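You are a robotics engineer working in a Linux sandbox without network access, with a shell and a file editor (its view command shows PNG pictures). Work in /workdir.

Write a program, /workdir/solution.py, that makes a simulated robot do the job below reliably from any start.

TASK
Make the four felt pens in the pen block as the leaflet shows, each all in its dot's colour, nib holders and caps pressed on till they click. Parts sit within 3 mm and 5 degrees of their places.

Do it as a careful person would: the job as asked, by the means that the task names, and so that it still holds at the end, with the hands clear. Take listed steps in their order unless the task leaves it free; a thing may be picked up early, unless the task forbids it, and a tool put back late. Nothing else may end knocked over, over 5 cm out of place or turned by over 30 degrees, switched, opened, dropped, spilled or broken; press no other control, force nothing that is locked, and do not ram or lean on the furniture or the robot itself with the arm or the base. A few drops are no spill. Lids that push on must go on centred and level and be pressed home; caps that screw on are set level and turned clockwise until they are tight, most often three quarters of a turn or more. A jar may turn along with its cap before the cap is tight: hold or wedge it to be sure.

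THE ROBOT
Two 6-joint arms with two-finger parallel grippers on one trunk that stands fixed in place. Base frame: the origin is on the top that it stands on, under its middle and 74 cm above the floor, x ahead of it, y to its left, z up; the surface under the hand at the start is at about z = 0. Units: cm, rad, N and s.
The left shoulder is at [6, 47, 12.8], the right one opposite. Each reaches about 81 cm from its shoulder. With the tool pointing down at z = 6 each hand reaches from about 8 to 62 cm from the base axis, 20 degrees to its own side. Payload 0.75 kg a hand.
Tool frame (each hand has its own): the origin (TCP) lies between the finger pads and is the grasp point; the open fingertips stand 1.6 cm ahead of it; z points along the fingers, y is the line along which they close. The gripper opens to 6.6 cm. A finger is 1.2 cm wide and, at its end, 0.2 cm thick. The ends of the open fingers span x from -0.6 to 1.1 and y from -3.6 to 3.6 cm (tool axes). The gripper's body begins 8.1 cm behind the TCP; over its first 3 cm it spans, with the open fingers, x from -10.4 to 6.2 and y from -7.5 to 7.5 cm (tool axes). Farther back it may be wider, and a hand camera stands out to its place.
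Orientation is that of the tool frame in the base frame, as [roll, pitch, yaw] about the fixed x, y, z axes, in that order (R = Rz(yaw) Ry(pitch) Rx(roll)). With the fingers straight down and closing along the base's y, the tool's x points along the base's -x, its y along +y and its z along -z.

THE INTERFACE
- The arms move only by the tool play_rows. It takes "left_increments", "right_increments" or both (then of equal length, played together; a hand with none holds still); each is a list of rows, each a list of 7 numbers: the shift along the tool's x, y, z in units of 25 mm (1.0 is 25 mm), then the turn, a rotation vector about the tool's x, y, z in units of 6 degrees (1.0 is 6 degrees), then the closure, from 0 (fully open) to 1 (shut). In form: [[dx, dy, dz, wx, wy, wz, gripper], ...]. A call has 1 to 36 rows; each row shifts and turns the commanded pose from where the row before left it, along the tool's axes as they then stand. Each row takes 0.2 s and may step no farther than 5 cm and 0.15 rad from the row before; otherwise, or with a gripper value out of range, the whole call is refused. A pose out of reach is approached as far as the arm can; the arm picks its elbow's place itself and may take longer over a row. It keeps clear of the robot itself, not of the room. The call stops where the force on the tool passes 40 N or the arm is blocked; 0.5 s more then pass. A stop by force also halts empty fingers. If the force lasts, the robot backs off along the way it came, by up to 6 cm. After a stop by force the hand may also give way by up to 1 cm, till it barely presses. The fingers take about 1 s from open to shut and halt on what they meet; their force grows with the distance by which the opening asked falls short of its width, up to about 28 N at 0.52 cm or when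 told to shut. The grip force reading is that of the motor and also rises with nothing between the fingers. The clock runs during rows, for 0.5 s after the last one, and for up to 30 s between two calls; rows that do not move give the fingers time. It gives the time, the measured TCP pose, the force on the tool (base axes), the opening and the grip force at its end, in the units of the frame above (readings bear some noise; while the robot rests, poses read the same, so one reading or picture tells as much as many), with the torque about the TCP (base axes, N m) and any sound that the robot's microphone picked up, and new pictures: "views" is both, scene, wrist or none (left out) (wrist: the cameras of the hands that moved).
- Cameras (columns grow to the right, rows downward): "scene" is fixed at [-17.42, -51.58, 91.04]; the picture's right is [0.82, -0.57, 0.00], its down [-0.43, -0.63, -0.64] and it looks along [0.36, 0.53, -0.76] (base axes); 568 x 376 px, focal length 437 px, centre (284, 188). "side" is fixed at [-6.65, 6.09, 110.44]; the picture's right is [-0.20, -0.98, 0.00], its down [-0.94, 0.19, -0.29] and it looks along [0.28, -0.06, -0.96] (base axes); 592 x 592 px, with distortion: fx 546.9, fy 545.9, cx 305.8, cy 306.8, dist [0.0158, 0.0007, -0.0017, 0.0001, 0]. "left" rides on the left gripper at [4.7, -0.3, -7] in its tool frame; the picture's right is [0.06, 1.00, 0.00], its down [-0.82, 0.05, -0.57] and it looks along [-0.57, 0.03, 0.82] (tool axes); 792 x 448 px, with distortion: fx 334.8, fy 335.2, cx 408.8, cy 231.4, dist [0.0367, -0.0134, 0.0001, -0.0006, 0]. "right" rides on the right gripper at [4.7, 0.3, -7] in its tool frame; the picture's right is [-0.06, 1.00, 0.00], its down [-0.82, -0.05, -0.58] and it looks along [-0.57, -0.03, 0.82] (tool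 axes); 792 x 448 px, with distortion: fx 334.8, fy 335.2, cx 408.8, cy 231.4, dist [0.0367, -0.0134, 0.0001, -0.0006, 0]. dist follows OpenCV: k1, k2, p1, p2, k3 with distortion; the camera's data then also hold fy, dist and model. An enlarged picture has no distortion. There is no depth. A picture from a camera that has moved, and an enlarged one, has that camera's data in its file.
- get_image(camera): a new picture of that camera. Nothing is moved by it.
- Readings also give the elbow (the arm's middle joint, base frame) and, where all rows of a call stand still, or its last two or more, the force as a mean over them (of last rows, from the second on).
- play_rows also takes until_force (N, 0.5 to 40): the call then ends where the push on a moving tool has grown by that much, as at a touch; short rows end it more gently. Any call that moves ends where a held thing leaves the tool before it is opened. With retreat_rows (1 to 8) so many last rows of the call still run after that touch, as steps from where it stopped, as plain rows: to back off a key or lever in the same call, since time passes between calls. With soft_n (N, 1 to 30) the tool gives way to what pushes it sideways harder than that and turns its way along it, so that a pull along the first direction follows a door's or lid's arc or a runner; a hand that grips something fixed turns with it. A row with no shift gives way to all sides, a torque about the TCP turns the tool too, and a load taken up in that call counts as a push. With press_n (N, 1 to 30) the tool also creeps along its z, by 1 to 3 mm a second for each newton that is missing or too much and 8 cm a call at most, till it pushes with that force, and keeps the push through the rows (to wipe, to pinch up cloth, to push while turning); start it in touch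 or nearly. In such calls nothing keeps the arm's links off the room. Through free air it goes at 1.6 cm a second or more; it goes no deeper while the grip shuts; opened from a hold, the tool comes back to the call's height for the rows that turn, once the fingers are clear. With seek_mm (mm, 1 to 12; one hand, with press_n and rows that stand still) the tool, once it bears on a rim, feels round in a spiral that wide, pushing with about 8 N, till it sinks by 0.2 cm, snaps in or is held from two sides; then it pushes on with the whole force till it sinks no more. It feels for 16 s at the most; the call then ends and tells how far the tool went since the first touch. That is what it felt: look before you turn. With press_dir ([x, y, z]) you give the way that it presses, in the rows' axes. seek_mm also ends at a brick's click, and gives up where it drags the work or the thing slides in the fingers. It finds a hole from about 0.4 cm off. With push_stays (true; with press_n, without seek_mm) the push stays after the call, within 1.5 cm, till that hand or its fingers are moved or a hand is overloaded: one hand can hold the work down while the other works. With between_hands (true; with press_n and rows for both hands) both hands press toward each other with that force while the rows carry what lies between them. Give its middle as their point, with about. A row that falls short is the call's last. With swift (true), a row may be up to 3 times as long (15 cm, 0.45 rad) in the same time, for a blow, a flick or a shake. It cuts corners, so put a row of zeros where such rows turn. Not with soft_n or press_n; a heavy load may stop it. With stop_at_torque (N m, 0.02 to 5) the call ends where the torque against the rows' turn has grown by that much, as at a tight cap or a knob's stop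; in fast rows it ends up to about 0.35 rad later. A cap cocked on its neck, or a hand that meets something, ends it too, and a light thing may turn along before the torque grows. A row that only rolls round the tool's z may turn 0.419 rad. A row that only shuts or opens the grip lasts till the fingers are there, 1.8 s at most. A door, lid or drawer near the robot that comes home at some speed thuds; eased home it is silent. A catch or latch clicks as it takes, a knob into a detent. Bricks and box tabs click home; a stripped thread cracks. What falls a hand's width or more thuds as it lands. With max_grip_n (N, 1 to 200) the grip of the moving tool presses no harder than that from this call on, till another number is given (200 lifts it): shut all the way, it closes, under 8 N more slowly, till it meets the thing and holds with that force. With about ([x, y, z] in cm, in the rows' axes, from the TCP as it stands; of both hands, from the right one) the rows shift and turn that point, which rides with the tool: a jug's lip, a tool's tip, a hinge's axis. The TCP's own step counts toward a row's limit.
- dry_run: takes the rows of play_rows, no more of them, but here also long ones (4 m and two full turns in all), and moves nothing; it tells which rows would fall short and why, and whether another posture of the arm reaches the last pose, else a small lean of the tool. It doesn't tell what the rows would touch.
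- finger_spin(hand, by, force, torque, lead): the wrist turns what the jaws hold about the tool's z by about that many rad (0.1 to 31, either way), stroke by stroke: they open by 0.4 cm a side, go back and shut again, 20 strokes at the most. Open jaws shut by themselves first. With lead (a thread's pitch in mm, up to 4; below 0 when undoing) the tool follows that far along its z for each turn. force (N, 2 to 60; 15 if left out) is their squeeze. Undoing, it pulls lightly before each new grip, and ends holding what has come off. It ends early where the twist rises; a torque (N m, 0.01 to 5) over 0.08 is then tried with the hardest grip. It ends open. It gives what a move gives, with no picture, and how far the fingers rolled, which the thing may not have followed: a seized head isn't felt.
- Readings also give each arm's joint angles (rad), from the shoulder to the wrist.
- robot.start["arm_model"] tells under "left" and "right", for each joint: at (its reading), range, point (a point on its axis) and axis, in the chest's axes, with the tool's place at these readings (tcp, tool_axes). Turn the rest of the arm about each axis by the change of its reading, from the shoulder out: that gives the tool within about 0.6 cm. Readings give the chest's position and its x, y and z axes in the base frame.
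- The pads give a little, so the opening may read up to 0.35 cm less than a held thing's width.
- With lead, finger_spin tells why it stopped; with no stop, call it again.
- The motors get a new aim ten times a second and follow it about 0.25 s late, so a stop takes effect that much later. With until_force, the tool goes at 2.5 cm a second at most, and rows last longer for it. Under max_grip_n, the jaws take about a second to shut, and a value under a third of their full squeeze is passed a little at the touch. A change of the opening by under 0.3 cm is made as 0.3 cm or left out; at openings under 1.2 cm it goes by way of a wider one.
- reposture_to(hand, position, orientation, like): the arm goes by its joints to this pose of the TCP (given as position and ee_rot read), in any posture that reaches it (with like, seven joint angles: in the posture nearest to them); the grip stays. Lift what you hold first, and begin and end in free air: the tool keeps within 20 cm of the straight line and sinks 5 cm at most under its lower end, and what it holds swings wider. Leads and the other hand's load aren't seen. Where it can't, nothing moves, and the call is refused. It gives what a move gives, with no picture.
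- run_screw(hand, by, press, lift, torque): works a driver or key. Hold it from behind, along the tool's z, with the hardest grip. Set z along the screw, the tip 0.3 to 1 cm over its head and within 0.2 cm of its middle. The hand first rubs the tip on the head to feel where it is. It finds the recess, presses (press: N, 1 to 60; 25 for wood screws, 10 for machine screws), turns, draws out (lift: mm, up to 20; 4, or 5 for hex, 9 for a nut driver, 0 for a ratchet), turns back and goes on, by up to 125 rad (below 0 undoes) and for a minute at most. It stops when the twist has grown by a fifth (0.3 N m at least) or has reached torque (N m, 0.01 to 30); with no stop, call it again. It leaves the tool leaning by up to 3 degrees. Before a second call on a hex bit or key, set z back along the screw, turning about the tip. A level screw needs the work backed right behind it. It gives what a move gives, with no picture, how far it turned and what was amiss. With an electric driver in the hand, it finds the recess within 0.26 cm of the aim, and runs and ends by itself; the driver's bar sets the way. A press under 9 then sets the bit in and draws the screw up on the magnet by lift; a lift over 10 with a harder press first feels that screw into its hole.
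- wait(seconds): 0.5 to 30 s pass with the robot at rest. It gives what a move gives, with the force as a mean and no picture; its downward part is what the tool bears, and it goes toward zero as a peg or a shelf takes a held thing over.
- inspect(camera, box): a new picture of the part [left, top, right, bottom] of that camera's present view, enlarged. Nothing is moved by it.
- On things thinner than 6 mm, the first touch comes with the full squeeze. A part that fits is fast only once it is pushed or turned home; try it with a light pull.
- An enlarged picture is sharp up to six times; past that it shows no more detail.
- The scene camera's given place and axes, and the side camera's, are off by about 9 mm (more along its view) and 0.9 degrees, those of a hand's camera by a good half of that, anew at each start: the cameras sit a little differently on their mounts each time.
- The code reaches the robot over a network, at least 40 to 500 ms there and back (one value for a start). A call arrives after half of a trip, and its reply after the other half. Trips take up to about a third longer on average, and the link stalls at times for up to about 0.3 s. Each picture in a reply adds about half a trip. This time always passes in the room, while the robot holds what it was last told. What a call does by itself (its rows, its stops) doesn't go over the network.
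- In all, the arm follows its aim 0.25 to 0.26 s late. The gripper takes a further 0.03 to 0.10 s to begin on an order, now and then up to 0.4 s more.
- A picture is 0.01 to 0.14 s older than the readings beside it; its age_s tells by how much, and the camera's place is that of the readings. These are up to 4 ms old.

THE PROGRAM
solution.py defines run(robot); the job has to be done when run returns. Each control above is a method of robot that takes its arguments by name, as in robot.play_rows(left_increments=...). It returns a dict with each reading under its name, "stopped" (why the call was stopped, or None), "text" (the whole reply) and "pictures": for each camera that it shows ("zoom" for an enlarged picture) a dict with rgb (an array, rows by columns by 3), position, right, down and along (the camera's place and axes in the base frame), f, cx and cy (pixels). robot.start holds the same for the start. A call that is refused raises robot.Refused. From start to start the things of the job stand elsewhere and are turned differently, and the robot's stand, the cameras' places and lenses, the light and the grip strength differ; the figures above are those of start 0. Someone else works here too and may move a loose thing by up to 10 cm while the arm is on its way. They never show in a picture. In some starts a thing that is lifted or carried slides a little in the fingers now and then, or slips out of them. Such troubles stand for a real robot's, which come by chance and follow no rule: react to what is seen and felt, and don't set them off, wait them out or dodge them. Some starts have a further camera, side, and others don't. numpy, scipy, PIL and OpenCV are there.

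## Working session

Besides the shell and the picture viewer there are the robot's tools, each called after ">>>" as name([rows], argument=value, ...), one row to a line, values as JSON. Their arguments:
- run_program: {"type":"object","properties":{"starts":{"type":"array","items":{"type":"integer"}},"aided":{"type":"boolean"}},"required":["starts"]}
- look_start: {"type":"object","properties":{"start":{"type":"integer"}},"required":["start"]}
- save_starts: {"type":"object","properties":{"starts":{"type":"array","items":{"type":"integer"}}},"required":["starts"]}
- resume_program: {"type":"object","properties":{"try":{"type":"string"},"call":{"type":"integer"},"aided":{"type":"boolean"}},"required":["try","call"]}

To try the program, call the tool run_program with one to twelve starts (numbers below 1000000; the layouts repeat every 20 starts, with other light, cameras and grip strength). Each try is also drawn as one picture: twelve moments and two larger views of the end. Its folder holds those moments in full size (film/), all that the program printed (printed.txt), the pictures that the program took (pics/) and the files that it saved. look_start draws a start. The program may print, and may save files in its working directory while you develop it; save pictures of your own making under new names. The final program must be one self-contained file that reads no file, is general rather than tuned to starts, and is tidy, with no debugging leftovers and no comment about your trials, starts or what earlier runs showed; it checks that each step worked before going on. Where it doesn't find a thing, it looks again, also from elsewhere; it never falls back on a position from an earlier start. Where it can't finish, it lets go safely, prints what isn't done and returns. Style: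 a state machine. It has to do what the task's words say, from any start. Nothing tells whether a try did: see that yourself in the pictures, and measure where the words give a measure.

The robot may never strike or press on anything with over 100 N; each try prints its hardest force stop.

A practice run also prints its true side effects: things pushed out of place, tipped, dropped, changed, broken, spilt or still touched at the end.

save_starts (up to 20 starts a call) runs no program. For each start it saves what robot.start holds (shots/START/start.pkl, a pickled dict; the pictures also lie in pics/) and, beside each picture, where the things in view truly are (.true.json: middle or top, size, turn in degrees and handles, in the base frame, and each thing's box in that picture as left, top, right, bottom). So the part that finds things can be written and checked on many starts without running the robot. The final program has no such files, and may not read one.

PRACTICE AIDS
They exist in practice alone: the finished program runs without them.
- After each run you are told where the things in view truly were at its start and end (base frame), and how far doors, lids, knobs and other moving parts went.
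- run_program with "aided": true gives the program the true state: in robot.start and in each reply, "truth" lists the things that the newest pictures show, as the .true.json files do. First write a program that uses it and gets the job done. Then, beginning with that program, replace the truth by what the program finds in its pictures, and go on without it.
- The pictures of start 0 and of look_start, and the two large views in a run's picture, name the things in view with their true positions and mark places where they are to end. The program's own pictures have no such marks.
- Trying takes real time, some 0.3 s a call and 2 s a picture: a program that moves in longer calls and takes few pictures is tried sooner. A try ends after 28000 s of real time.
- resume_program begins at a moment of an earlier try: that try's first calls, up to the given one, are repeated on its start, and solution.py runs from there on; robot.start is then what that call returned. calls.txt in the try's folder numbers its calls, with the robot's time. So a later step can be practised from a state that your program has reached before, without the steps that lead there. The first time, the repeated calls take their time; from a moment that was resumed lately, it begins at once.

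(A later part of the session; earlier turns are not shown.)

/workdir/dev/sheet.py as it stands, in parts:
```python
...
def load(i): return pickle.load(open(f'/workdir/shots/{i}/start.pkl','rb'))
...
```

View /workdir/viz/scene_0.png

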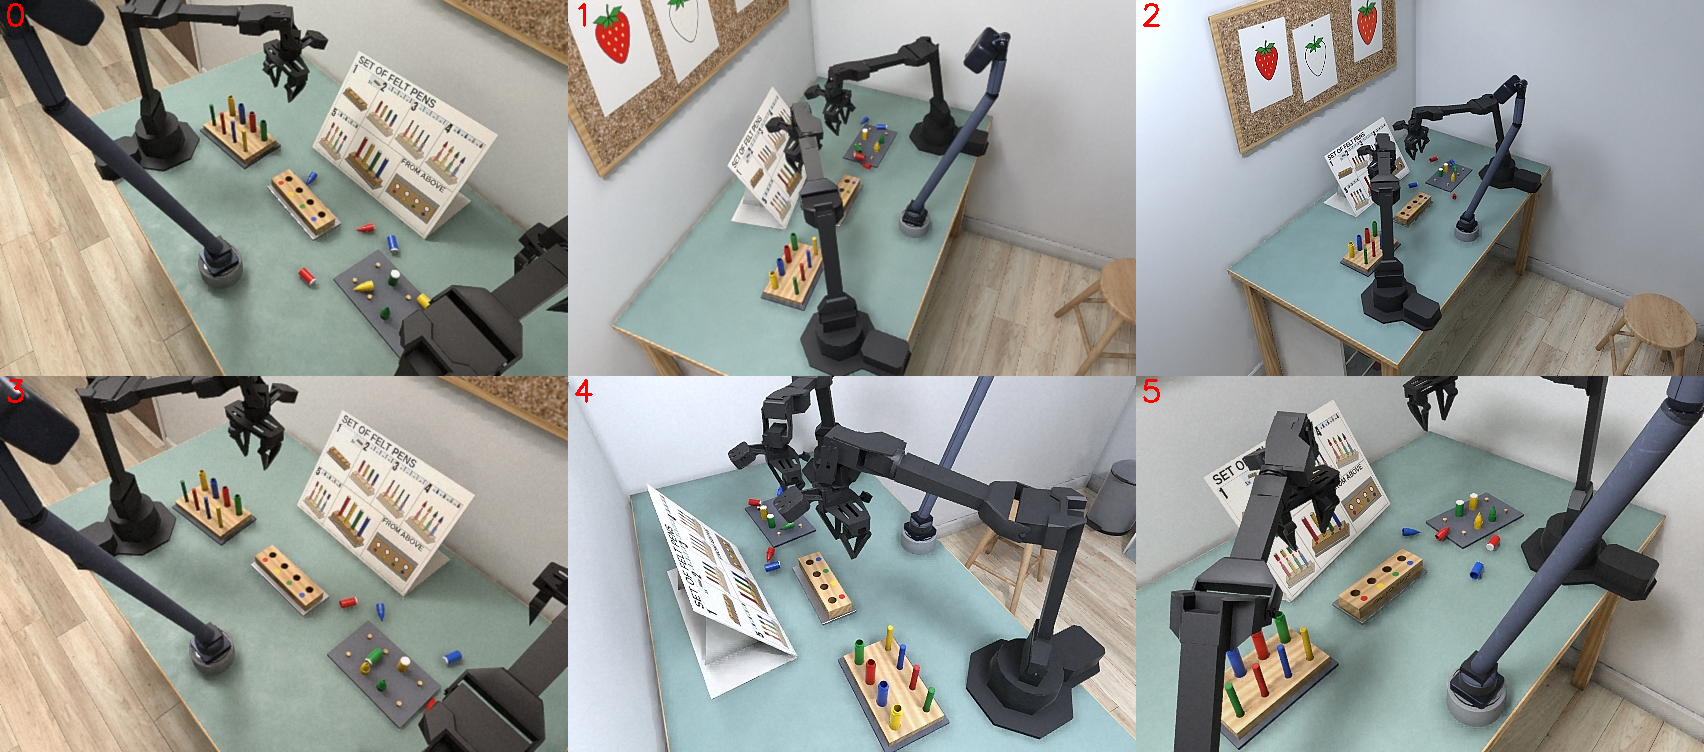

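View /workdir/viz/side_0.png

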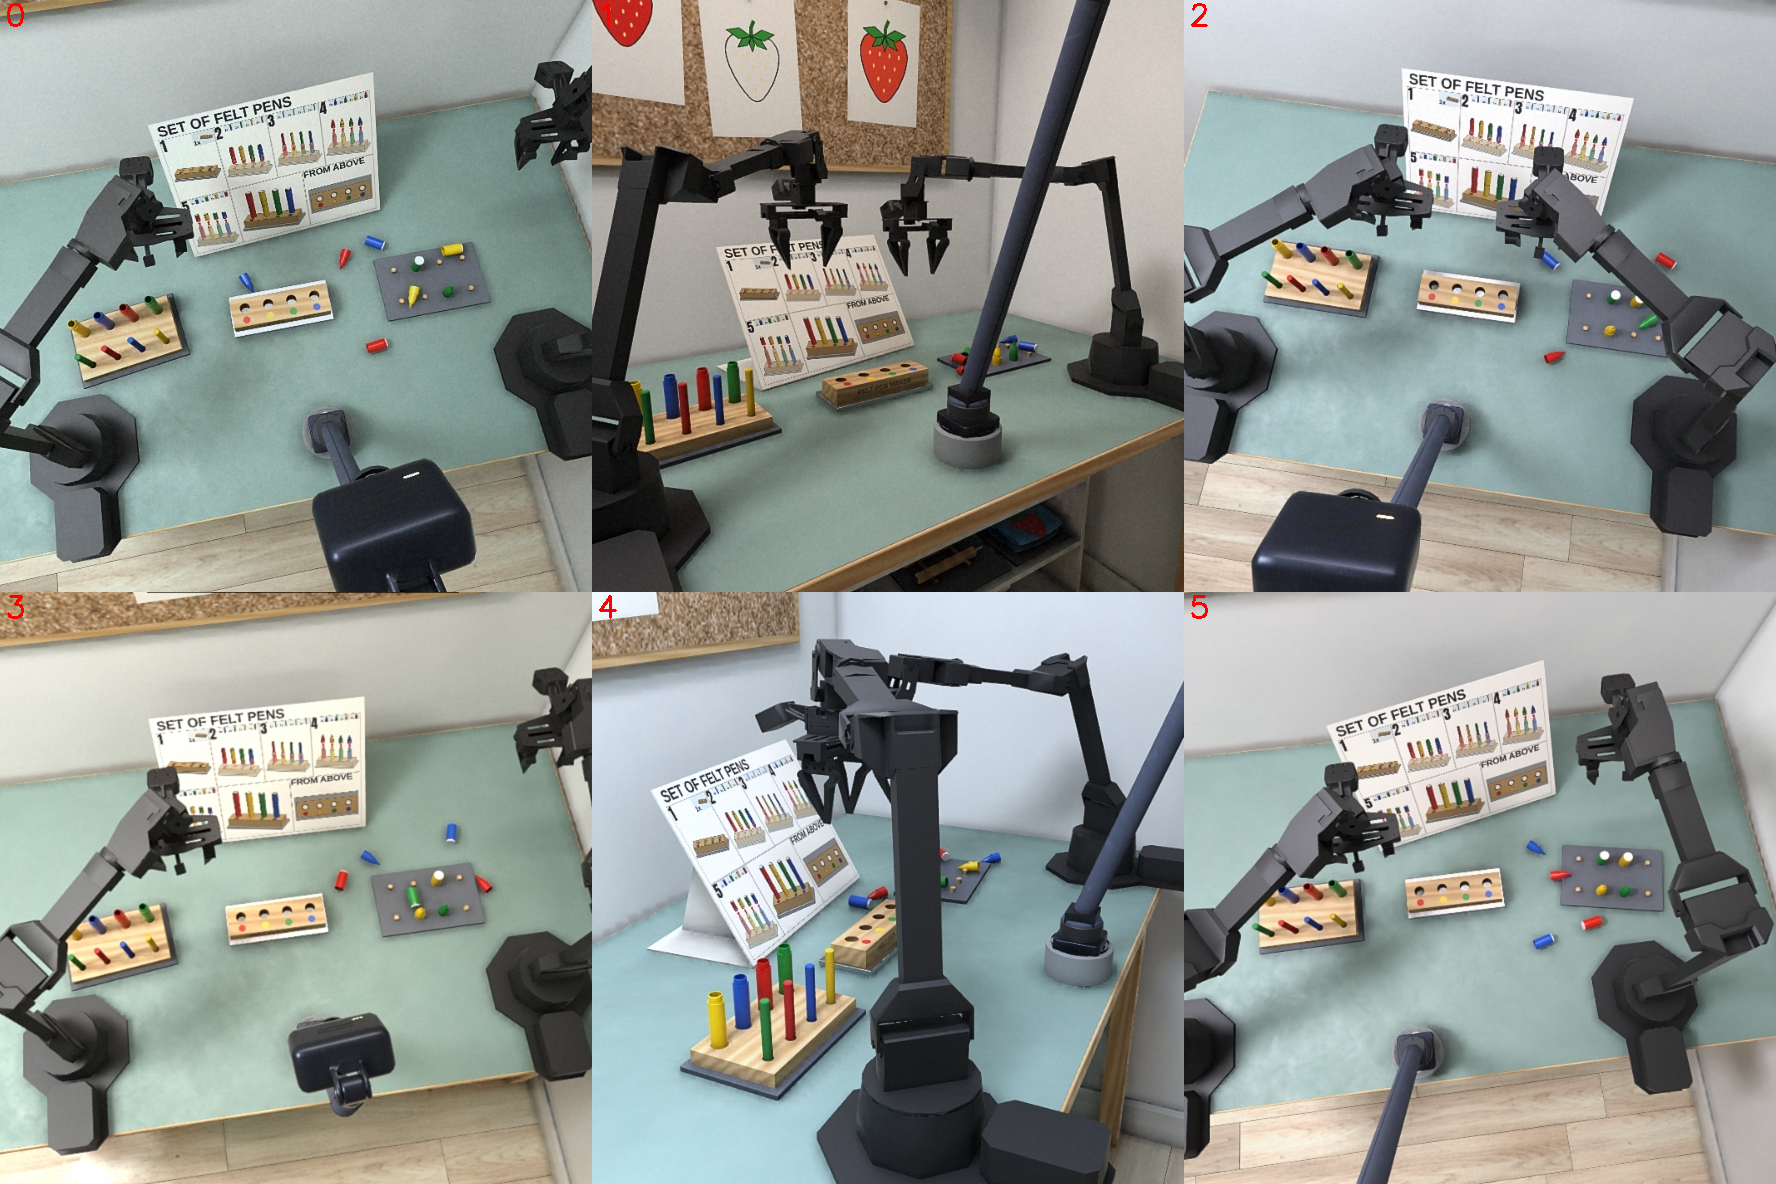

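```bash
cd /workdir; cat > dev/truth.py <<'E'
import json,glob
def truth(i):
    d={}
    for f in glob.glob(f'/workdir/shots/{i}/pics/*.true.json'):
        for t in json.load(open(f))['things']: d[t['name']]=t
    return d
if __name__=='__main__':
  for i in range(20):
    d=truth(i)
    print('---',i,len(d))
    print('  ',' | '.join(f"{k[:1]}{k.split()[-1][:1]} {d[k]['centre'][0]},{d[k]['centre'][1]}" for k in sorted(d) if 'barrel' in k or 'core' in k), [d[k]['yaw'] for k in d if 'barrel' in k][:1])
    print('  ',' | '.join(f"{k[:1]}{k.split()[-1][:1]} {d[k]['centre']} y{d[k]['yaw']:.0f} t{d[k]['tilt']}" for k in sorted(d) if 'nib' in k))
    print('  ',' | '.join(f"{k[:1]}{k.split()[-1][:1]} {d[k]['centre']} y{d[k]['yaw']:.0f} t{d[k]['tilt']}" for k in sorted(d) if 'cap' in k))
    print('  ',[k for k in d if not any(w in k for w in ['barrel','core','nib','cap'])])
E
python3 dev/truth.py
```

```text
--- 0 16
   bc 23.3,33.4 | bb 29.5,39.3 | gc 21.9,43.3 | gb 30.9,29.4 | rc 22.6,38.3 | rb 30.2,34.3 | yc 23.9,28.4 | yb 28.8,44.2 [-82.0]
   bh [33.6, 10.3, 0.8] y147 t101 | gh [23.5, -30.5, 3.1] y-90 t0 | rh [35.1, -10.6, 0.9] y151 t101 | yh [23.8, -22.9, 1.6] y100 t101
   bc [37.6, -18.1, 1.1] y57 t90 | gc [30.5, -25.5, 2.8] y-90 t0 | rc [15.3, -13.4, 1.1] y97 t90 | yc [32.6, -33.9, 1.8] y0 t90
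   []
--- 1 16
   bc 23.7,29.5 | bb 30.3,35.0 | gc 22.9,39.5 | gb 31.0,25.0 | rc 23.3,34.5 | rb 30.7,30.0 | yc 24.1,24.5 | yb 29.9,40.0 [-86.0]
   bh [36.2, -44.7, 0.8] y16 t101 | gh [24.8, -35.1, 3.1] y-91 t0 | rh [25.7, -20.6, 0.8] y-68 t101 | yh [24.8, -30.1, 3.1] y-91 t0
   bc [27.7, -42.9, 1.8] y111 t90 | gc [31.5, -27.2, 1.8] y39 t90 | rc [29.1, -23.3, 1.8] y-90 t90 | yc [31.8, -35.2, 2.8] y-91 t0
   []
--- 2 16
   bc 22.9,28.6 | bb 30.0,33.5 | gc 23.0,38.6 | gb 29.8,23.5 | rc 23.0,33.6 | rb 29.9,28.5 | yc 22.8,23.6 | yb 30.0,38.5 [-91.0]
   bh [30.0, -42.3, 1.6] y-156 t101 | gh [26.3, -37.8, 1.6] y76 t101 | rh [17.0, -20.2, 0.8] y-5 t101 | yh [23.5, -30.5, 3.1] y-90 t0
   bc [37.2, -16.6, 1.1] y55 t90 | gc [30.5, -30.5, 2.8] y-90 t0 | rc [40.8, -41.2, 1.1] y64 t90 | yc [30.5, -35.5, 2.8] y-90 t0
   []
--- 3 16
   bc 22.7,34.7 | bb 29.1,40.5 | gc 21.6,44.6 | gb 30.3,30.5 | rc 22.1,39.6 | rb 29.7,35.5 | yc 23.3,29.7 | yb 28.5,45.4 [-83.0]
   bh [37.8, -17.8, 0.9] y-135 t101 | gh [23.5, -30.5, 3.1] y-90 t0 | rh [28.9, -40.3, 0.8] y-56 t101 | yh [23.5, -25.5, 3.1] y-90 t0
   bc [41.1, -36.3, 1.1] y-17 t90 | gc [27.2, -24.8, 1.9] y159 t90 | rc [33.7, -10.5, 1.1] y155 t90 | yc [30.5, -30.5, 2.8] y-90 t0
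   []
--- 4 16
   bc 26.9,33.6 | bb 33.9,38.5 | gc 27.0,43.6 | gb 33.8,28.5 | rc 26.9,38.6 | rb 33.9,33.5 | yc 26.8,28.6 | yb 34.0,43.5 [-91.0]
   bh [27.9, -41.4, 0.8] y-35 t101 | gh [32.2, -22.3, 1.6] y56 t101 | rh [40.5, -13.2, 0.8] y1 t101 | yh [29.6, -33.0, 1.6] y-46 t101
   bc [41.0, -8.5, 1.1] y-3 t90 | gc [35.8, -25.3, 2.8] y-83 t0 | rc [37.1, -37.8, 1.8] y51 t90 | yc [36.4, -30.2, 2.8] y-83 t0
   []
--- 5 16
   bc 27.5,18.2 | bb 34.4,23.3 | gc 27.4,28.2 | gb 34.5,13.3 | rc 27.4,23.2 | rb 34.5,18.3 | yc 27.5,13.2 | yb 34.4,28.3 [-90.0]
   bh [39.8, -29.8, 0.8] y-73 t101 | gh [27.3, -46.9, 3.1] y-101 t0 | rh [33.0, -34.1, 1.6] y88 t74 | yh [28.2, -42.0, 3.1] y-101 t0
   bc [19.0, -28.0, 1.1] y106 t90 | gc [35.1, -43.4, 2.8] y-101 t0 | rc [21.6, -38.7, 1.1] y-168 t90 | yc [34.1, -48.3, 2.8] y-101 t0
   []
--- 6 16
   bc 21.5,29.7 | bb 28.7,34.4 | gc 21.9,39.7 | gb 28.3,24.4 | rc 21.7,34.7 | rb 28.5,29.4 | yc 21.3,24.7 | yb 28.9,39.4 [-92.0]
   bh [33.8, -40.3, 1.6] y-157 t101 | gh [23.4, -34.1, 3.1] y-86 t0 | rh [31.5, -49.5, 0.9] y161 t102 | yh [23.1, -29.1, 3.1] y-86 t0
   bc [44.3, -23.7, 1.1] y80 t90 | gc [32.0, -26.7, 1.8] y-10 t90 | rc [28.8, -14.5, 1.1] y-55 t90 | yc [31.5, -31.3, 1.8] y-18 t90
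   []
--- 7 16
   bc 28.2,35.3 | bb 35.5,39.9 | gc 28.8,45.3 | gb 35.0,29.9 | rc 28.5,40.3 | rb 35.2,34.9 | yc 28.0,30.3 | yb 35.8,44.9 [-93.0]
   bh [33.8, -42.1, 1.0] y-26 t90 | gh [27.8, -32.6, 3.1] y-83 t0 | rh [45.1, -41.1, 0.9] y-88 t101 | yh [29.6, -29.1, 1.6] y-119 t101
   bc [28.4, -14.5, 1.1] y3 t90 | gc [34.1, -26.7, 2.8] y-83 t0 | rc [24.4, -35.1, 1.8] y84 t90 | yc [34.7, -31.7, 2.8] y-83 t0
   []
--- 8 16
   bc 28.6,35.2 | bb 35.8,40.0 | gc 29.0,45.2 | gb 35.4,30.0 | rc 28.8,40.2 | rb 35.6,35.0 | yc 28.4,30.2 | yb 36.0,45.0 [-92.0]
   bh [44.8, -12.6, 0.8] y-89 t101 | gh [30.7, -31.3, 1.6] y178 t101 | rh [26.2, -40.8, 1.0] y-158 t89 | yh [27.1, -23.8, 1.6] y-86 t101
   bc [28.1, -10.3, 1.1] y118 t90 | gc [37.2, -31.1, 1.8] y-20 t90 | rc [38.1, -12.5, 1.1] y75 t90 | yc [31.4, -24.1, 1.8] y86 t90
   []
--- 9 16
   bc 29.5,32.0 | bb 34.2,39.2 | gc 25.8,41.4 | gb 37.8,29.9 | rc 27.6,36.7 | rb 36.0,34.6 | yc 31.3,27.4 | yb 32.4,43.9 [-69.0]
   bh [23.3, -42.1, 0.8] y140 t101 | gh [26.8, -30.5, 1.6] y-172 t101 | rh [33.4, -10.8, 0.8] y-170 t101 | yh [31.5, -28.6, 1.6] y169 t101
   bc [41.2, -4.6, 1.1] y40 t90 | gc [36.1, -28.6, 2.8] y-87 t0 | rc [57.7, -40.3, 1.1] y-93 t90 | yc [36.4, -33.6, 2.8] y-87 t0
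   []
--- 10 16
   bc 22.5,30.2 | bb 29.6,35.1 | gc 22.6,40.2 | gb 29.5,25.1 | rc 22.6,35.2 | rb 29.5,30.1 | yc 22.5,25.2 | yb 29.6,40.1 [-90.0]
   bh [21.1, -43.7, 1.7] y-126 t101 | gh [32.6, -35.5, 1.6] y-24 t101 | rh [16.1, -13.7, 0.9] y-60 t101 | yh [21.3, -31.8, 1.6] y176 t101
   bc [40.3, -39.5, 1.1] y-175 t90 | gc [30.5, -30.5, 2.8] y-90 t0 | rc [10.0, -21.9, 1.1] y-104 t90 | yc [26.7, -33.1, 1.8] y-175 t90
   []
--- 11 16
   bc 22.4,25.3 | bb 29.6,30.0 | gc 22.8,35.3 | gb 29.2,20.1 | rc 22.6,30.3 | rb 29.4,25.0 | yc 22.2,20.3 | yb 29.8,35.0 [-92.0]
   bh [33.7, -53.3, 0.9] y-23 t101 | gh [22.2, -42.0, 1.6] y-54 t101 | rh [38.6, -38.6, 0.8] y-2 t101 | yh [27.5, -41.1, 1.6] y37 t101
   bc [15.1, -20.2, 1.1] y164 t90 | gc [30.5, -35.5, 2.8] y-90 t0 | rc [43.7, -28.7, 1.1] y-175 t90 | yc [23.2, -32.7, 1.8] y37 t90
   []
--- 12 16
   bc 22.2,19.7 | bb 29.3,24.5 | gc 22.4,29.7 | gb 29.1,14.5 | rc 22.3,24.7 | rb 29.2,19.5 | yc 22.1,14.7 | yb 29.4,29.5 [-91.0]
   bh [22.3, -61.0, 0.9] y-98 t101 | gh [23.5, -45.5, 3.1] y-90 t0 | rh [34.9, -55.7, 0.9] y-170 t102 | yh [23.5, -40.5, 3.1] y-90 t0
   bc [37.8, -27.6, 1.1] y15 t90 | gc [30.5, -40.5, 2.8] y-90 t0 | rc [40.1, -16.1, 1.1] y104 t90 | yc [28.3, -47.7, 1.9] y163 t90
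   []
--- 13 16
   bc 24.1,28.2 | bb 30.3,34.1 | gc 22.6,38.0 | gb 31.7,24.2 | rc 23.3,33.1 | rb 31.0,29.2 | yc 24.8,23.2 | yb 29.5,39.1 [-82.0]
   bh [12.2, -22.3, 0.9] y62 t102 | gh [25.3, -36.8, 3.1] y-87 t0 | rh [28.7, -14.8, 0.8] y-178 t101 | yh [25.0, -31.8, 3.1] y-87 t0
   bc [10.3, -19.8, 1.1] y59 t90 | gc [32.0, -31.5, 2.8] y-87 t0 | rc [13.0, -13.4, 1.1] y36 t90 | yc [32.2, -36.5, 2.8] y-87 t0
   []
--- 14 16
   bc 28.6,29.8 | bb 35.3,35.1 | gc 28.1,39.8 | gb 35.8,25.2 | rc 28.3,34.8 | rb 35.6,30.1 | yc 28.8,24.8 | yb 35.1,40.1 [-87.0]
   bh [22.2, -45.8, 0.8] y97 t101 | gh [33.5, -32.3, 1.7] y-32 t101 | rh [21.8, -38.7, 0.9] y-135 t102 | yh [27.8, -27.8, 1.6] y-104 t101
   bc [44.2, -31.0, 1.1] y138 t90 | gc [31.3, -28.0, 1.8] y97 t90 | rc [46.3, -26.8, 1.1] y-108 t90 | yc [35.5, -35.5, 2.8] y-90 t0
   []
--- 15 16
   bc 28.5,34.5 | bb 35.5,39.5 | gc 28.5,44.5 | gb 35.5,29.5 | rc 28.5,39.5 | rb 35.5,34.5 | yc 28.5,29.5 | yb 35.5,44.5 [-90.0]
   bh [21.4, -13.4, 0.9] y-87 t101 | gh [28.5, -30.5, 3.1] y-90 t0 | rh [42.7, -22.0, 0.9] y-50 t101 | yh [31.4, -22.2, 1.6] y41 t101
   bc [23.6, -43.1, 1.1] y-154 t90 | gc [31.1, -25.8, 1.9] y156 t90 | rc [11.2, -19.0, 1.1] y-95 t90 | yc [33.1, -31.8, 1.9] y73 t90
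   []
--- 16 16
   bc 28.0,35.7 | bb 34.9,40.9 | gc 27.7,45.7 | gb 35.2,30.9 | rc 27.9,40.7 | rb 35.0,35.9 | yc 28.2,30.7 | yb 34.7,45.9 [-88.0]
   bh [45.7, -34.5, 0.9] y-115 t101 | gh [29.2, -27.7, 3.1] y-94 t0 | rh [43.0, -41.9, 0.9] y-47 t101 | yh [27.7, -22.8, 1.6] y153 t101
   bc [19.9, -42.0, 1.1] y109 t90 | gc [36.5, -23.1, 2.8] y-94 t0 | rc [28.8, -15.4, 1.8] y-58 t90 | yc [33.4, -26.3, 1.8] y116 t90
   []
--- 17 16
   bc 28.1,19.8 | bb 35.4,24.5 | gc 28.6,29.8 | gb 34.9,14.5 | rc 28.4,24.8 | rb 35.1,19.5 | yc 27.9,14.8 | yb 35.6,29.5 [-93.0]
   bh [29.1, -23.4, 0.8] y-149 t101 | gh [26.6, -45.1, 1.6] y-171 t101 | rh [32.0, -52.5, 1.6] y-108 t101 | yh [28.5, -40.5, 3.1] y-90 t0
   bc [28.6, -57.9, 1.1] y-154 t90 | gc [33.1, -40.4, 1.9] y-54 t90 | rc [43.0, -30.0, 1.1] y27 t90 | yc [33.4, -45.4, 1.8] y151 t90
   []
--- 18 16
   bc 30.9,23.7 | bb 34.7,31.4 | gc 26.2,32.5 | gb 39.4,22.6 | rc 28.5,28.1 | rb 37.1,27.0 | yc 33.2,19.3 | yb 32.4,35.8 [-62.0]
   bh [42.5, -21.0, 0.9] y146 t101 | gh [33.1, -38.6, 1.6] y-29 t101 | rh [45.5, -48.2, 0.8] y-23 t101 | yh [29.1, -35.8, 3.1] y-88 t0
   bc [54.0, -31.3, 1.1] y-150 t90 | gc [34.7, -33.0, 1.8] y-56 t90 | rc [27.0, -54.8, 1.1] y115 t90 | yc [38.5, -41.7, 1.8] y-51 t90
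   []
--- 19 16
   bc 27.4,14.1 | bb 33.8,19.9 | gc 26.3,24.0 | gb 34.9,9.9 | rc 26.8,19.1 | rb 34.4,14.9 | yc 28.0,9.1 | yb 33.2,24.8 [-83.0]
   bh [43.4, -61.1, 0.9] y-46 t101 | gh [34.0, -47.9, 1.7] y31 t102 | rh [44.1, -50.7, 0.9] y-105 t101 | yh [31.6, -42.3, 1.6] y124 t101
   bc [16.9, -65.2, 1.1] y-126 t90 | gc [38.0, -42.7, 1.8] y2 t90 | rc [43.8, -29.3, 1.1] y-104 t90 | yc [38.2, -48.8, 1.8] y-58 t90
   []
```

```bash
cd /workdir; cat > solution.py <<'E'
import numpy as np
def run(robot):
    print(robot.start.keys())
    print([m for m in dir(robot) if not m.startswith('_')])
    print(robot.start.get('truth'))
    r=robot.inspect(camera='side',box=[145,65,390,260])
    print(r['text']); print({k:(v if k!='rgb' else v.shape) for k,v in r['pictures']['zoom'].items()})
    r=robot.inspect(camera='side',box=[150,110,270,200])
    r=robot.inspect(camera='side',box=[265,85,385,180])
    r=robot.inspect(camera='side',box=[175,170,305,260])
    r=robot.inspect(camera='side',box=[220,265,345,345])
    r=robot.inspect(camera='side',box=[325,225,500,360])
    r=robot.inspect(camera='side',box=[60,280,200,395])
    r=robot.inspect(camera='left',box=[140,0,260,100])
    print(r['text']); print({k:(v if k!='rgb' else v.shape) for k,v in r['pictures']['zoom'].items()})
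    r=robot.inspect(camera='left',box=[0,0,792,448])
    print(r['text']); print({k:(v if k!='rgb' else v.shape) for k,v in r['pictures']['zoom'].items()})
    r=robot.get_image(camera='left')
    print(r.keys()); print(r['text'])
E
```

```text
(no output)
```

>>> run_program(starts=[0], aided=true)

```text
start 0: the program ran to its end; ended at 4 s after 10 calls; force stops 0; side effects: none; picture: runs/002_start0/film.png
truly, at the start (base frame, cm): red pen barrel middle [30.2, 34.3, 5.3], turned -82.0 degrees; red ink core middle [22.6, 38.3, 5.7], turned -82.0 degrees; yellow pen barrel middle [28.8, 44.2, 5.3], turned -82.0 degrees; yellow ink core middle [23.9, 28.4, 5.7], turned -82.0 degrees; green pen barrel middle [30.9, 29.4, 5.3], turned -82.0 degrees; green ink core middle [21.9, 43.3, 5.7], turned -82.0 degrees; blue pen barrel middle [29.5, 39.3, 5.3], turned -82.0 degrees; blue ink core middle [23.3, 33.4, 5.7], turned -82.0 degrees; red nib holder middle [35.1, -10.6, 0.9], turned 151.0 degrees; red jumbo cap middle [15.3, -13.4, 1.1], turned 97.0 degrees; yellow nib holder middle [23.8, -22.9, 1.6], turned 100.0 degrees; yellow jumbo cap middle [32.6, -33.9, 1.8], turned 0.0 degrees; green nib holder middle [23.5, -30.5, 3.1], turned -90.0 degrees; green jumbo cap middle [30.5, -25.5, 2.8], turned -90.0 degrees; blue nib holder middle [33.6, 10.3, 0.8], turned 147.0 degrees; blue jumbo cap middle [37.6, -18.1, 1.1], turned 57.0 degrees
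truly, at the end (base frame, cm): red pen barrel middle [30.2, 34.3, 5.3], turned -82.0 degrees; red ink core middle [22.6, 38.3, 5.7], turned -82.0 degrees; yellow pen barrel middle [28.8, 44.2, 5.3], turned -82.0 degrees; yellow ink core middle [23.9, 28.4, 5.7], turned -82.0 degrees; green pen barrel middle [30.9, 29.4, 5.3], turned -82.0 degrees; green ink core middle [21.9, 43.3, 5.7], turned -82.0 degrees; blue pen barrel middle [29.5, 39.3, 5.3], turned -82.0 degrees; blue ink core middle [23.3, 33.4, 5.7], turned -82.0 degrees; red nib holder middle [35.1, -10.6, 0.9], turned 151.0 degrees; red jumbo cap middle [15.3, -13.4, 1.1], turned 97.0 degrees; yellow nib holder middle [23.8, -22.9, 1.6], turned 100.0 degrees; yellow jumbo cap middle [32.6, -33.9, 1.8], turned 0.0 degrees; green nib holder middle [23.5, -30.5, 3.1], turned -90.0 degrees; green jumbo cap middle [30.5, -25.5, 2.8], turned -90.0 degrees; blue nib holder middle [33.6, 10.3, 0.8], turned 147.0 degrees; blue jumbo cap middle [37.6, -18.1, 1.1], turned 57.0 degrees
': -82.0, 'tilt': 0, 'foot_top_z': [0.8, 9.7]}, {'name': 'green ink core', 'centre': [21.9, 43.3, 5.7], 'size': [1.2, 1.2, 9.8], 'yaw': -82.0, 'tilt': 0, 'foot_top_z': [0.8, 10.6]}, {'name': 'blue pen barrel', 'centre': [29.5, 39.3, 5.3], 'size': [2.0, 2.0, 8.9], 'yaw': -82.0, 'tilt': 0, 'foot_top_z': [0.8, 9.7]}, {'name': 'blue ink core', 'centre': [23.3, 33.4, 5.7], 'size': [1.2, 1.2, 9.8], 'yaw': -82.0, 'tilt': 0, 'foot_top_z': [0.8, 10.6]}, {'name': 'red nib holder', 'centre': [35.1, -10.6, 0.9], 'size': [2.0, 2.0, 4.5], 'yaw': 151.0, 'tilt': 101, 'foot_top_z': [-0.6, 2.3]}, {'name': 'red jumbo cap', 'centre': [15.3, -13.4, 1.1], 'size': [2.1, 2.1, 4.0], 'yaw': 97.0, 'tilt': 90, 'foot_top_z': [0.0, 2.1]}, {'name': 'yellow nib holder',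 'centre': [23.8, -22.9, 1.6], 'size': [2.0, 2.0, 4.5], 'yaw': 100.0, 'tilt': 101, 'foot_top_z': [0.0, 3.3]}, {'name': 'yellow jumbo cap', 'centre': [32.6, -33.9, 1.8], 'size': [2.1, 2.1, 4.0], 'yaw': 0.0, 'tilt': 90, 'foot_top_z': [0.5, 3.1]}, {'name': 'green nib holder', 'centre': [23.5, -30.5, 3.1], 'size': [2.0, 2.0, 4.5], 'yaw': -90.0, 'tilt': 0, 'foot_top_z': [0.8, 5.3]}, {'name': 'green jumbo cap', 'centre': [30.5, -25.5, 2.8], 'size': [2.1, 2.1, 4.0], 'yaw': -90.0, 'tilt': 0, 'foot_top_z': [0.8, 4.9]}, {'name': 'blue nib holder', 'centre': [33.6, 10.3, 0.8], 'size': [2.0, 2.0, 4.5], 'yaw': 147.0, 'tilt': 101, 'foot_top_z': [-0.8, 2.5]}, {'name': 'blue jumbo cap', 'centre': [37.6, -18.1, 1.1], 'size': [2.1, 2.1, 4.0], 'yaw': 57.0, 'tilt': 90, 'foot_top_z': [0.0, 2.1]}]
2.42 times; it has an f, cx and cy of its own
{'position': array([ -6.65,   6.09, 110.44]), 'right': array([-0.1953, -0.9807,  0.    ]), 'down': array([-0.9399,  0.1872, -0.2856]), 'along': array([ 0.2801, -0.0558, -0.9584]), 'f': 1323.2, 'cx': 388.2, 'cy': 643.9, 'age_s': 0.115, 'rgb': (592, 592, 3)}
4.54 times; it has an f, cx and cy of its own
{'position': array([29.6 , 23.71, 29.48]), 'right': array([-0.0559,  0.9984,  0.0094]), 'down': array([0.8236, 0.0407, 0.5657]), 'along': array([ 0.5644,  0.0394, -0.8245]), 'f': 1521.3, 'cx': 1325.3, 'cy': 1031.3, 'age_s': 0.131, 'rgb': (447, 792, 3)}
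1.01 times; it has an f, cx and cy of its own
{'position': array([29.6 , 23.71, 29.48]), 'right': array([-0.0558,  0.9984,  0.0094]), 'down': array([0.8235, 0.0407, 0.5657]), 'along': array([ 0.5644,  0.0394, -0.8245]), 'f': 339.0, 'cx': 408.0, 'cy': 230.7, 'age_s': 0.114, 'rgb': (447, 792, 3)}
dict_keys(['stopped', 'text', 'taken', 'truth', 'pictures'])
taken
```

```bash
cd /workdir; ls -R runs/002_start0; cat runs/002_start0/calls.txt; head -c 1500 runs/002_start0/printed.txt
```

```text
runs/002_start0:
calls.txt
film
film.png
pics
printed.txt
solution.py

runs/002_start0/film:
00_0s.png
01_0s.png
02_0s.png
03_0s.png
04_0s.png
05_0s.png
06_4s.png
07_4s.png
08_4s.png
09_4s.png
10_4s.png
11_4s.png

runs/002_start0/pics:
000_left.json
000_left.png
000_right.json
000_right.png
000_scene.json
000_scene.png
000_side.json
000_side.png
001_zoom.json
001_zoom.png
002_zoom.json
002_zoom.png
003_zoom.json
003_zoom.png
004_zoom.json
004_zoom.png
005_zoom.json
005_zoom.png
006_zoom.json
006_zoom.png
007_zoom.json
007_zoom.png
008_zoom.json
008_zoom.png
009_zoom.json
009_zoom.png
010_left.json
010_left.png
1 0.2 s inspect
2 0.6 s inspect
3 1.1 s inspect
4 1.5 s inspect
5 1.9 s inspect
6 2.4 s inspect
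7 2.8 s inspect
8 3.3 s inspect
9 3.7 s inspect
10 4.1 s get_image
dict_keys(['stopped', 'text', 'clock', 'left_position', 'left_ee_rot', 'left_wrist_force', 'left_torque', 'left_gripper_width', 'left_grasp_force', 'left_joint angles', 'left_elbow', 'right_position', 'right_ee_rot', 'right_wrist_force', 'right_torque', 'right_gripper_width', 'right_grasp_force', 'right_joint angles', 'right_elbow', 'chest position', 'chest axes', 'truth', 'pictures', 'arm_model'])
['Refused', 'start']
[{'name': 'red pen barrel', 'centre': [30.2, 34.3, 5.3], 'size': [2.0, 2.0, 8.9], 'yaw': -82.0, 'tilt': 0, 'foot_top_z': [0.8, 9.7]}, {'name': 'red ink core', 'centre': [22.6, 38.3, 5.7], 'size': [1.2, 1.2, 9.8], 'yaw': -82.0, 'tilt': 0, 'foot_top_z': [0.8, 10.6]}, {'name': 'yellow pen barrel', 'centre': [28.8, 44.2, 5.3], 'size': [2.0, 2.0, 8.9], 'yaw': -82.0, 'tilt': 0, 'foot_top_z': [0.8, 9.7]}, {'name': 'yellow ink core', 'centre': [23.9, 28.4, 5.7], 'size': [1.2, 1.2, 9.8], 'yaw': -82.0, 'tilt': 0, 'foot_top_z': [0.8, 10.6]}, {'name': 'green pen barrel', 'centre': [30.9, 29.4, 5.3], 'size': [2.0, 2.0, 8.9], 'yaw': -82.0, 'tilt': 0, 'foot_top_z': [0.8, 9.7]}, {'name': 'green ink core', 'centre': [21.9, 43.3, 5.7], 'size': [1.2, 1.2, 9.8], 'yaw': -82.0, 'tilt': 0, 'foot_top_z': [0.8, 10.6]}, {'name': 'blue pen barrel', 'centre': [29.5, 39.3, 5.3], 'size': [2.0, 2.0, 8.9], 'yaw': -82.0, 'tilt': 0, 'foot_top_z': [0.8, 9.7]}, {'name': 'blue ink core', 'centre': [23.3, 33.4, 5.7], 'size': [1.2, 1.2, 9.8], 'yaw': -82.0, 'tilt': 0, 'foot_top_z': [0.8, 10.6]}, {'na
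```

View /workdir/runs/002_start0/film.png

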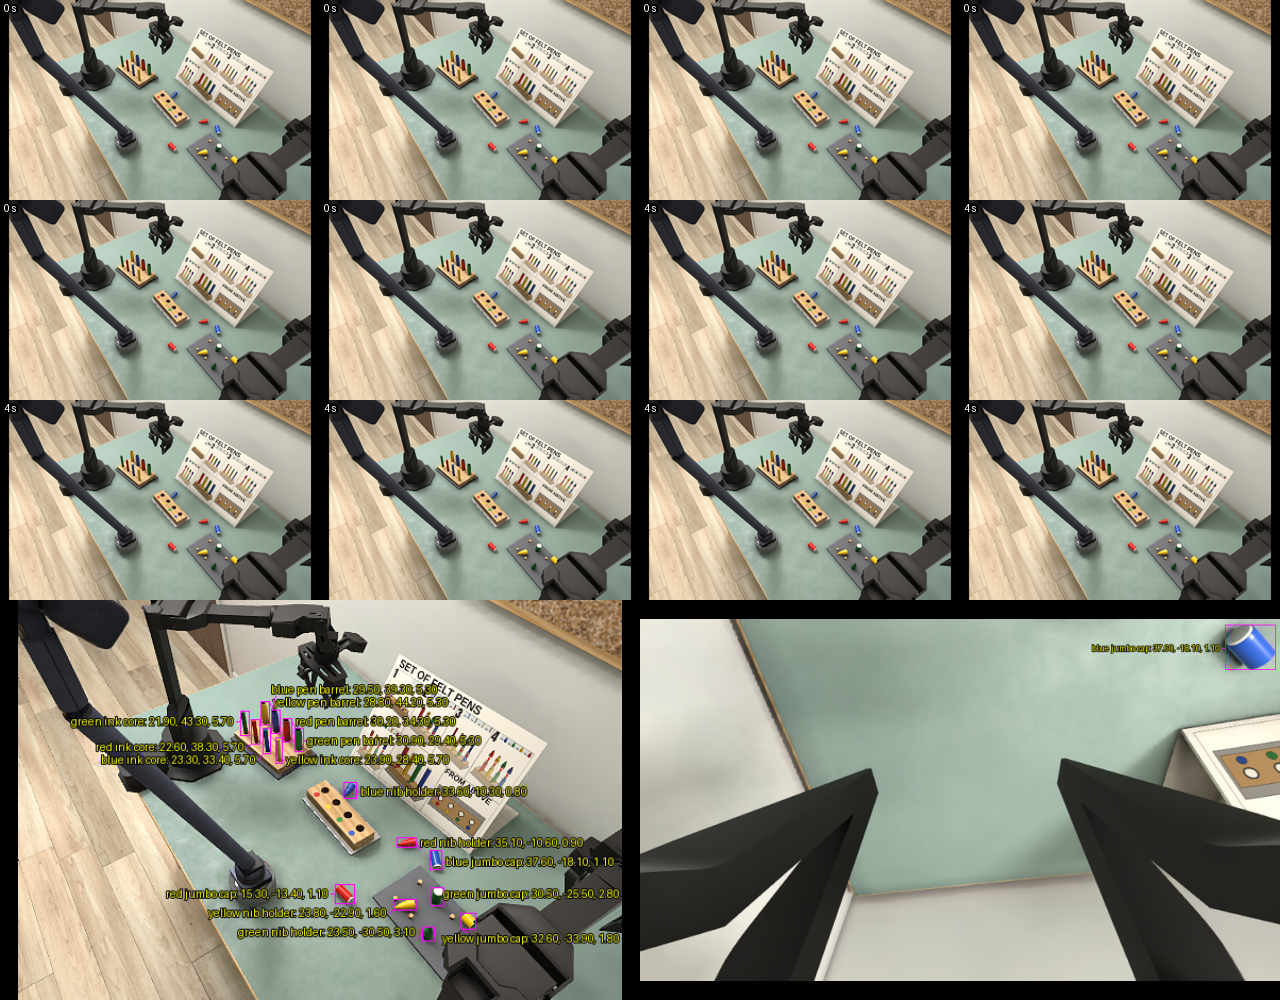

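```bash
cd /workdir; cat > dev/mont.py <<'E'
import sys, numpy as np, cv2
def mont(files,out,cols=3,scale=1.0,label=True):
    ims=[]
    for f in files:
        a=cv2.imread(f) if isinstance(f,str) else f
        if scale!=1: a=cv2.resize(a,None,fx=scale,fy=scale,interpolation=cv2.INTER_AREA if scale<1 else cv2.INTER_CUBIC)
        if label and isinstance(f,str): cv2.putText(a,f.split('/')[-1][:-4],(3,14),0,0.5,(255,0,255),1)
        ims.append(a)
    H=max(a.shape[0] for a in ims);W=max(a.shape[1] for a in ims)
    rows=(len(ims)+cols-1)//cols
    o=np.zeros((rows*H,cols*W,3),np.uint8)
    for k,a in enumerate(ims): o[(k//cols)*H:(k//cols)*H+a.shape[0],(k%cols)*W:(k%cols)*W+a.shape[1]]=a
    cv2.imwrite(out,o)
if __name__=='__main__':
    mont(sys.argv[4:],sys.argv[1],int(sys.argv[2]),float(sys.argv[3]))
E
p=runs/002_start0/pics; python3 dev/mont.py viz/a.png 2 1 $p/00[1-4]_zoom.png; python3 dev/mont.py viz/b.png 2 1 $p/00[5-8]_zoom.png
```

```text
(no output)
```

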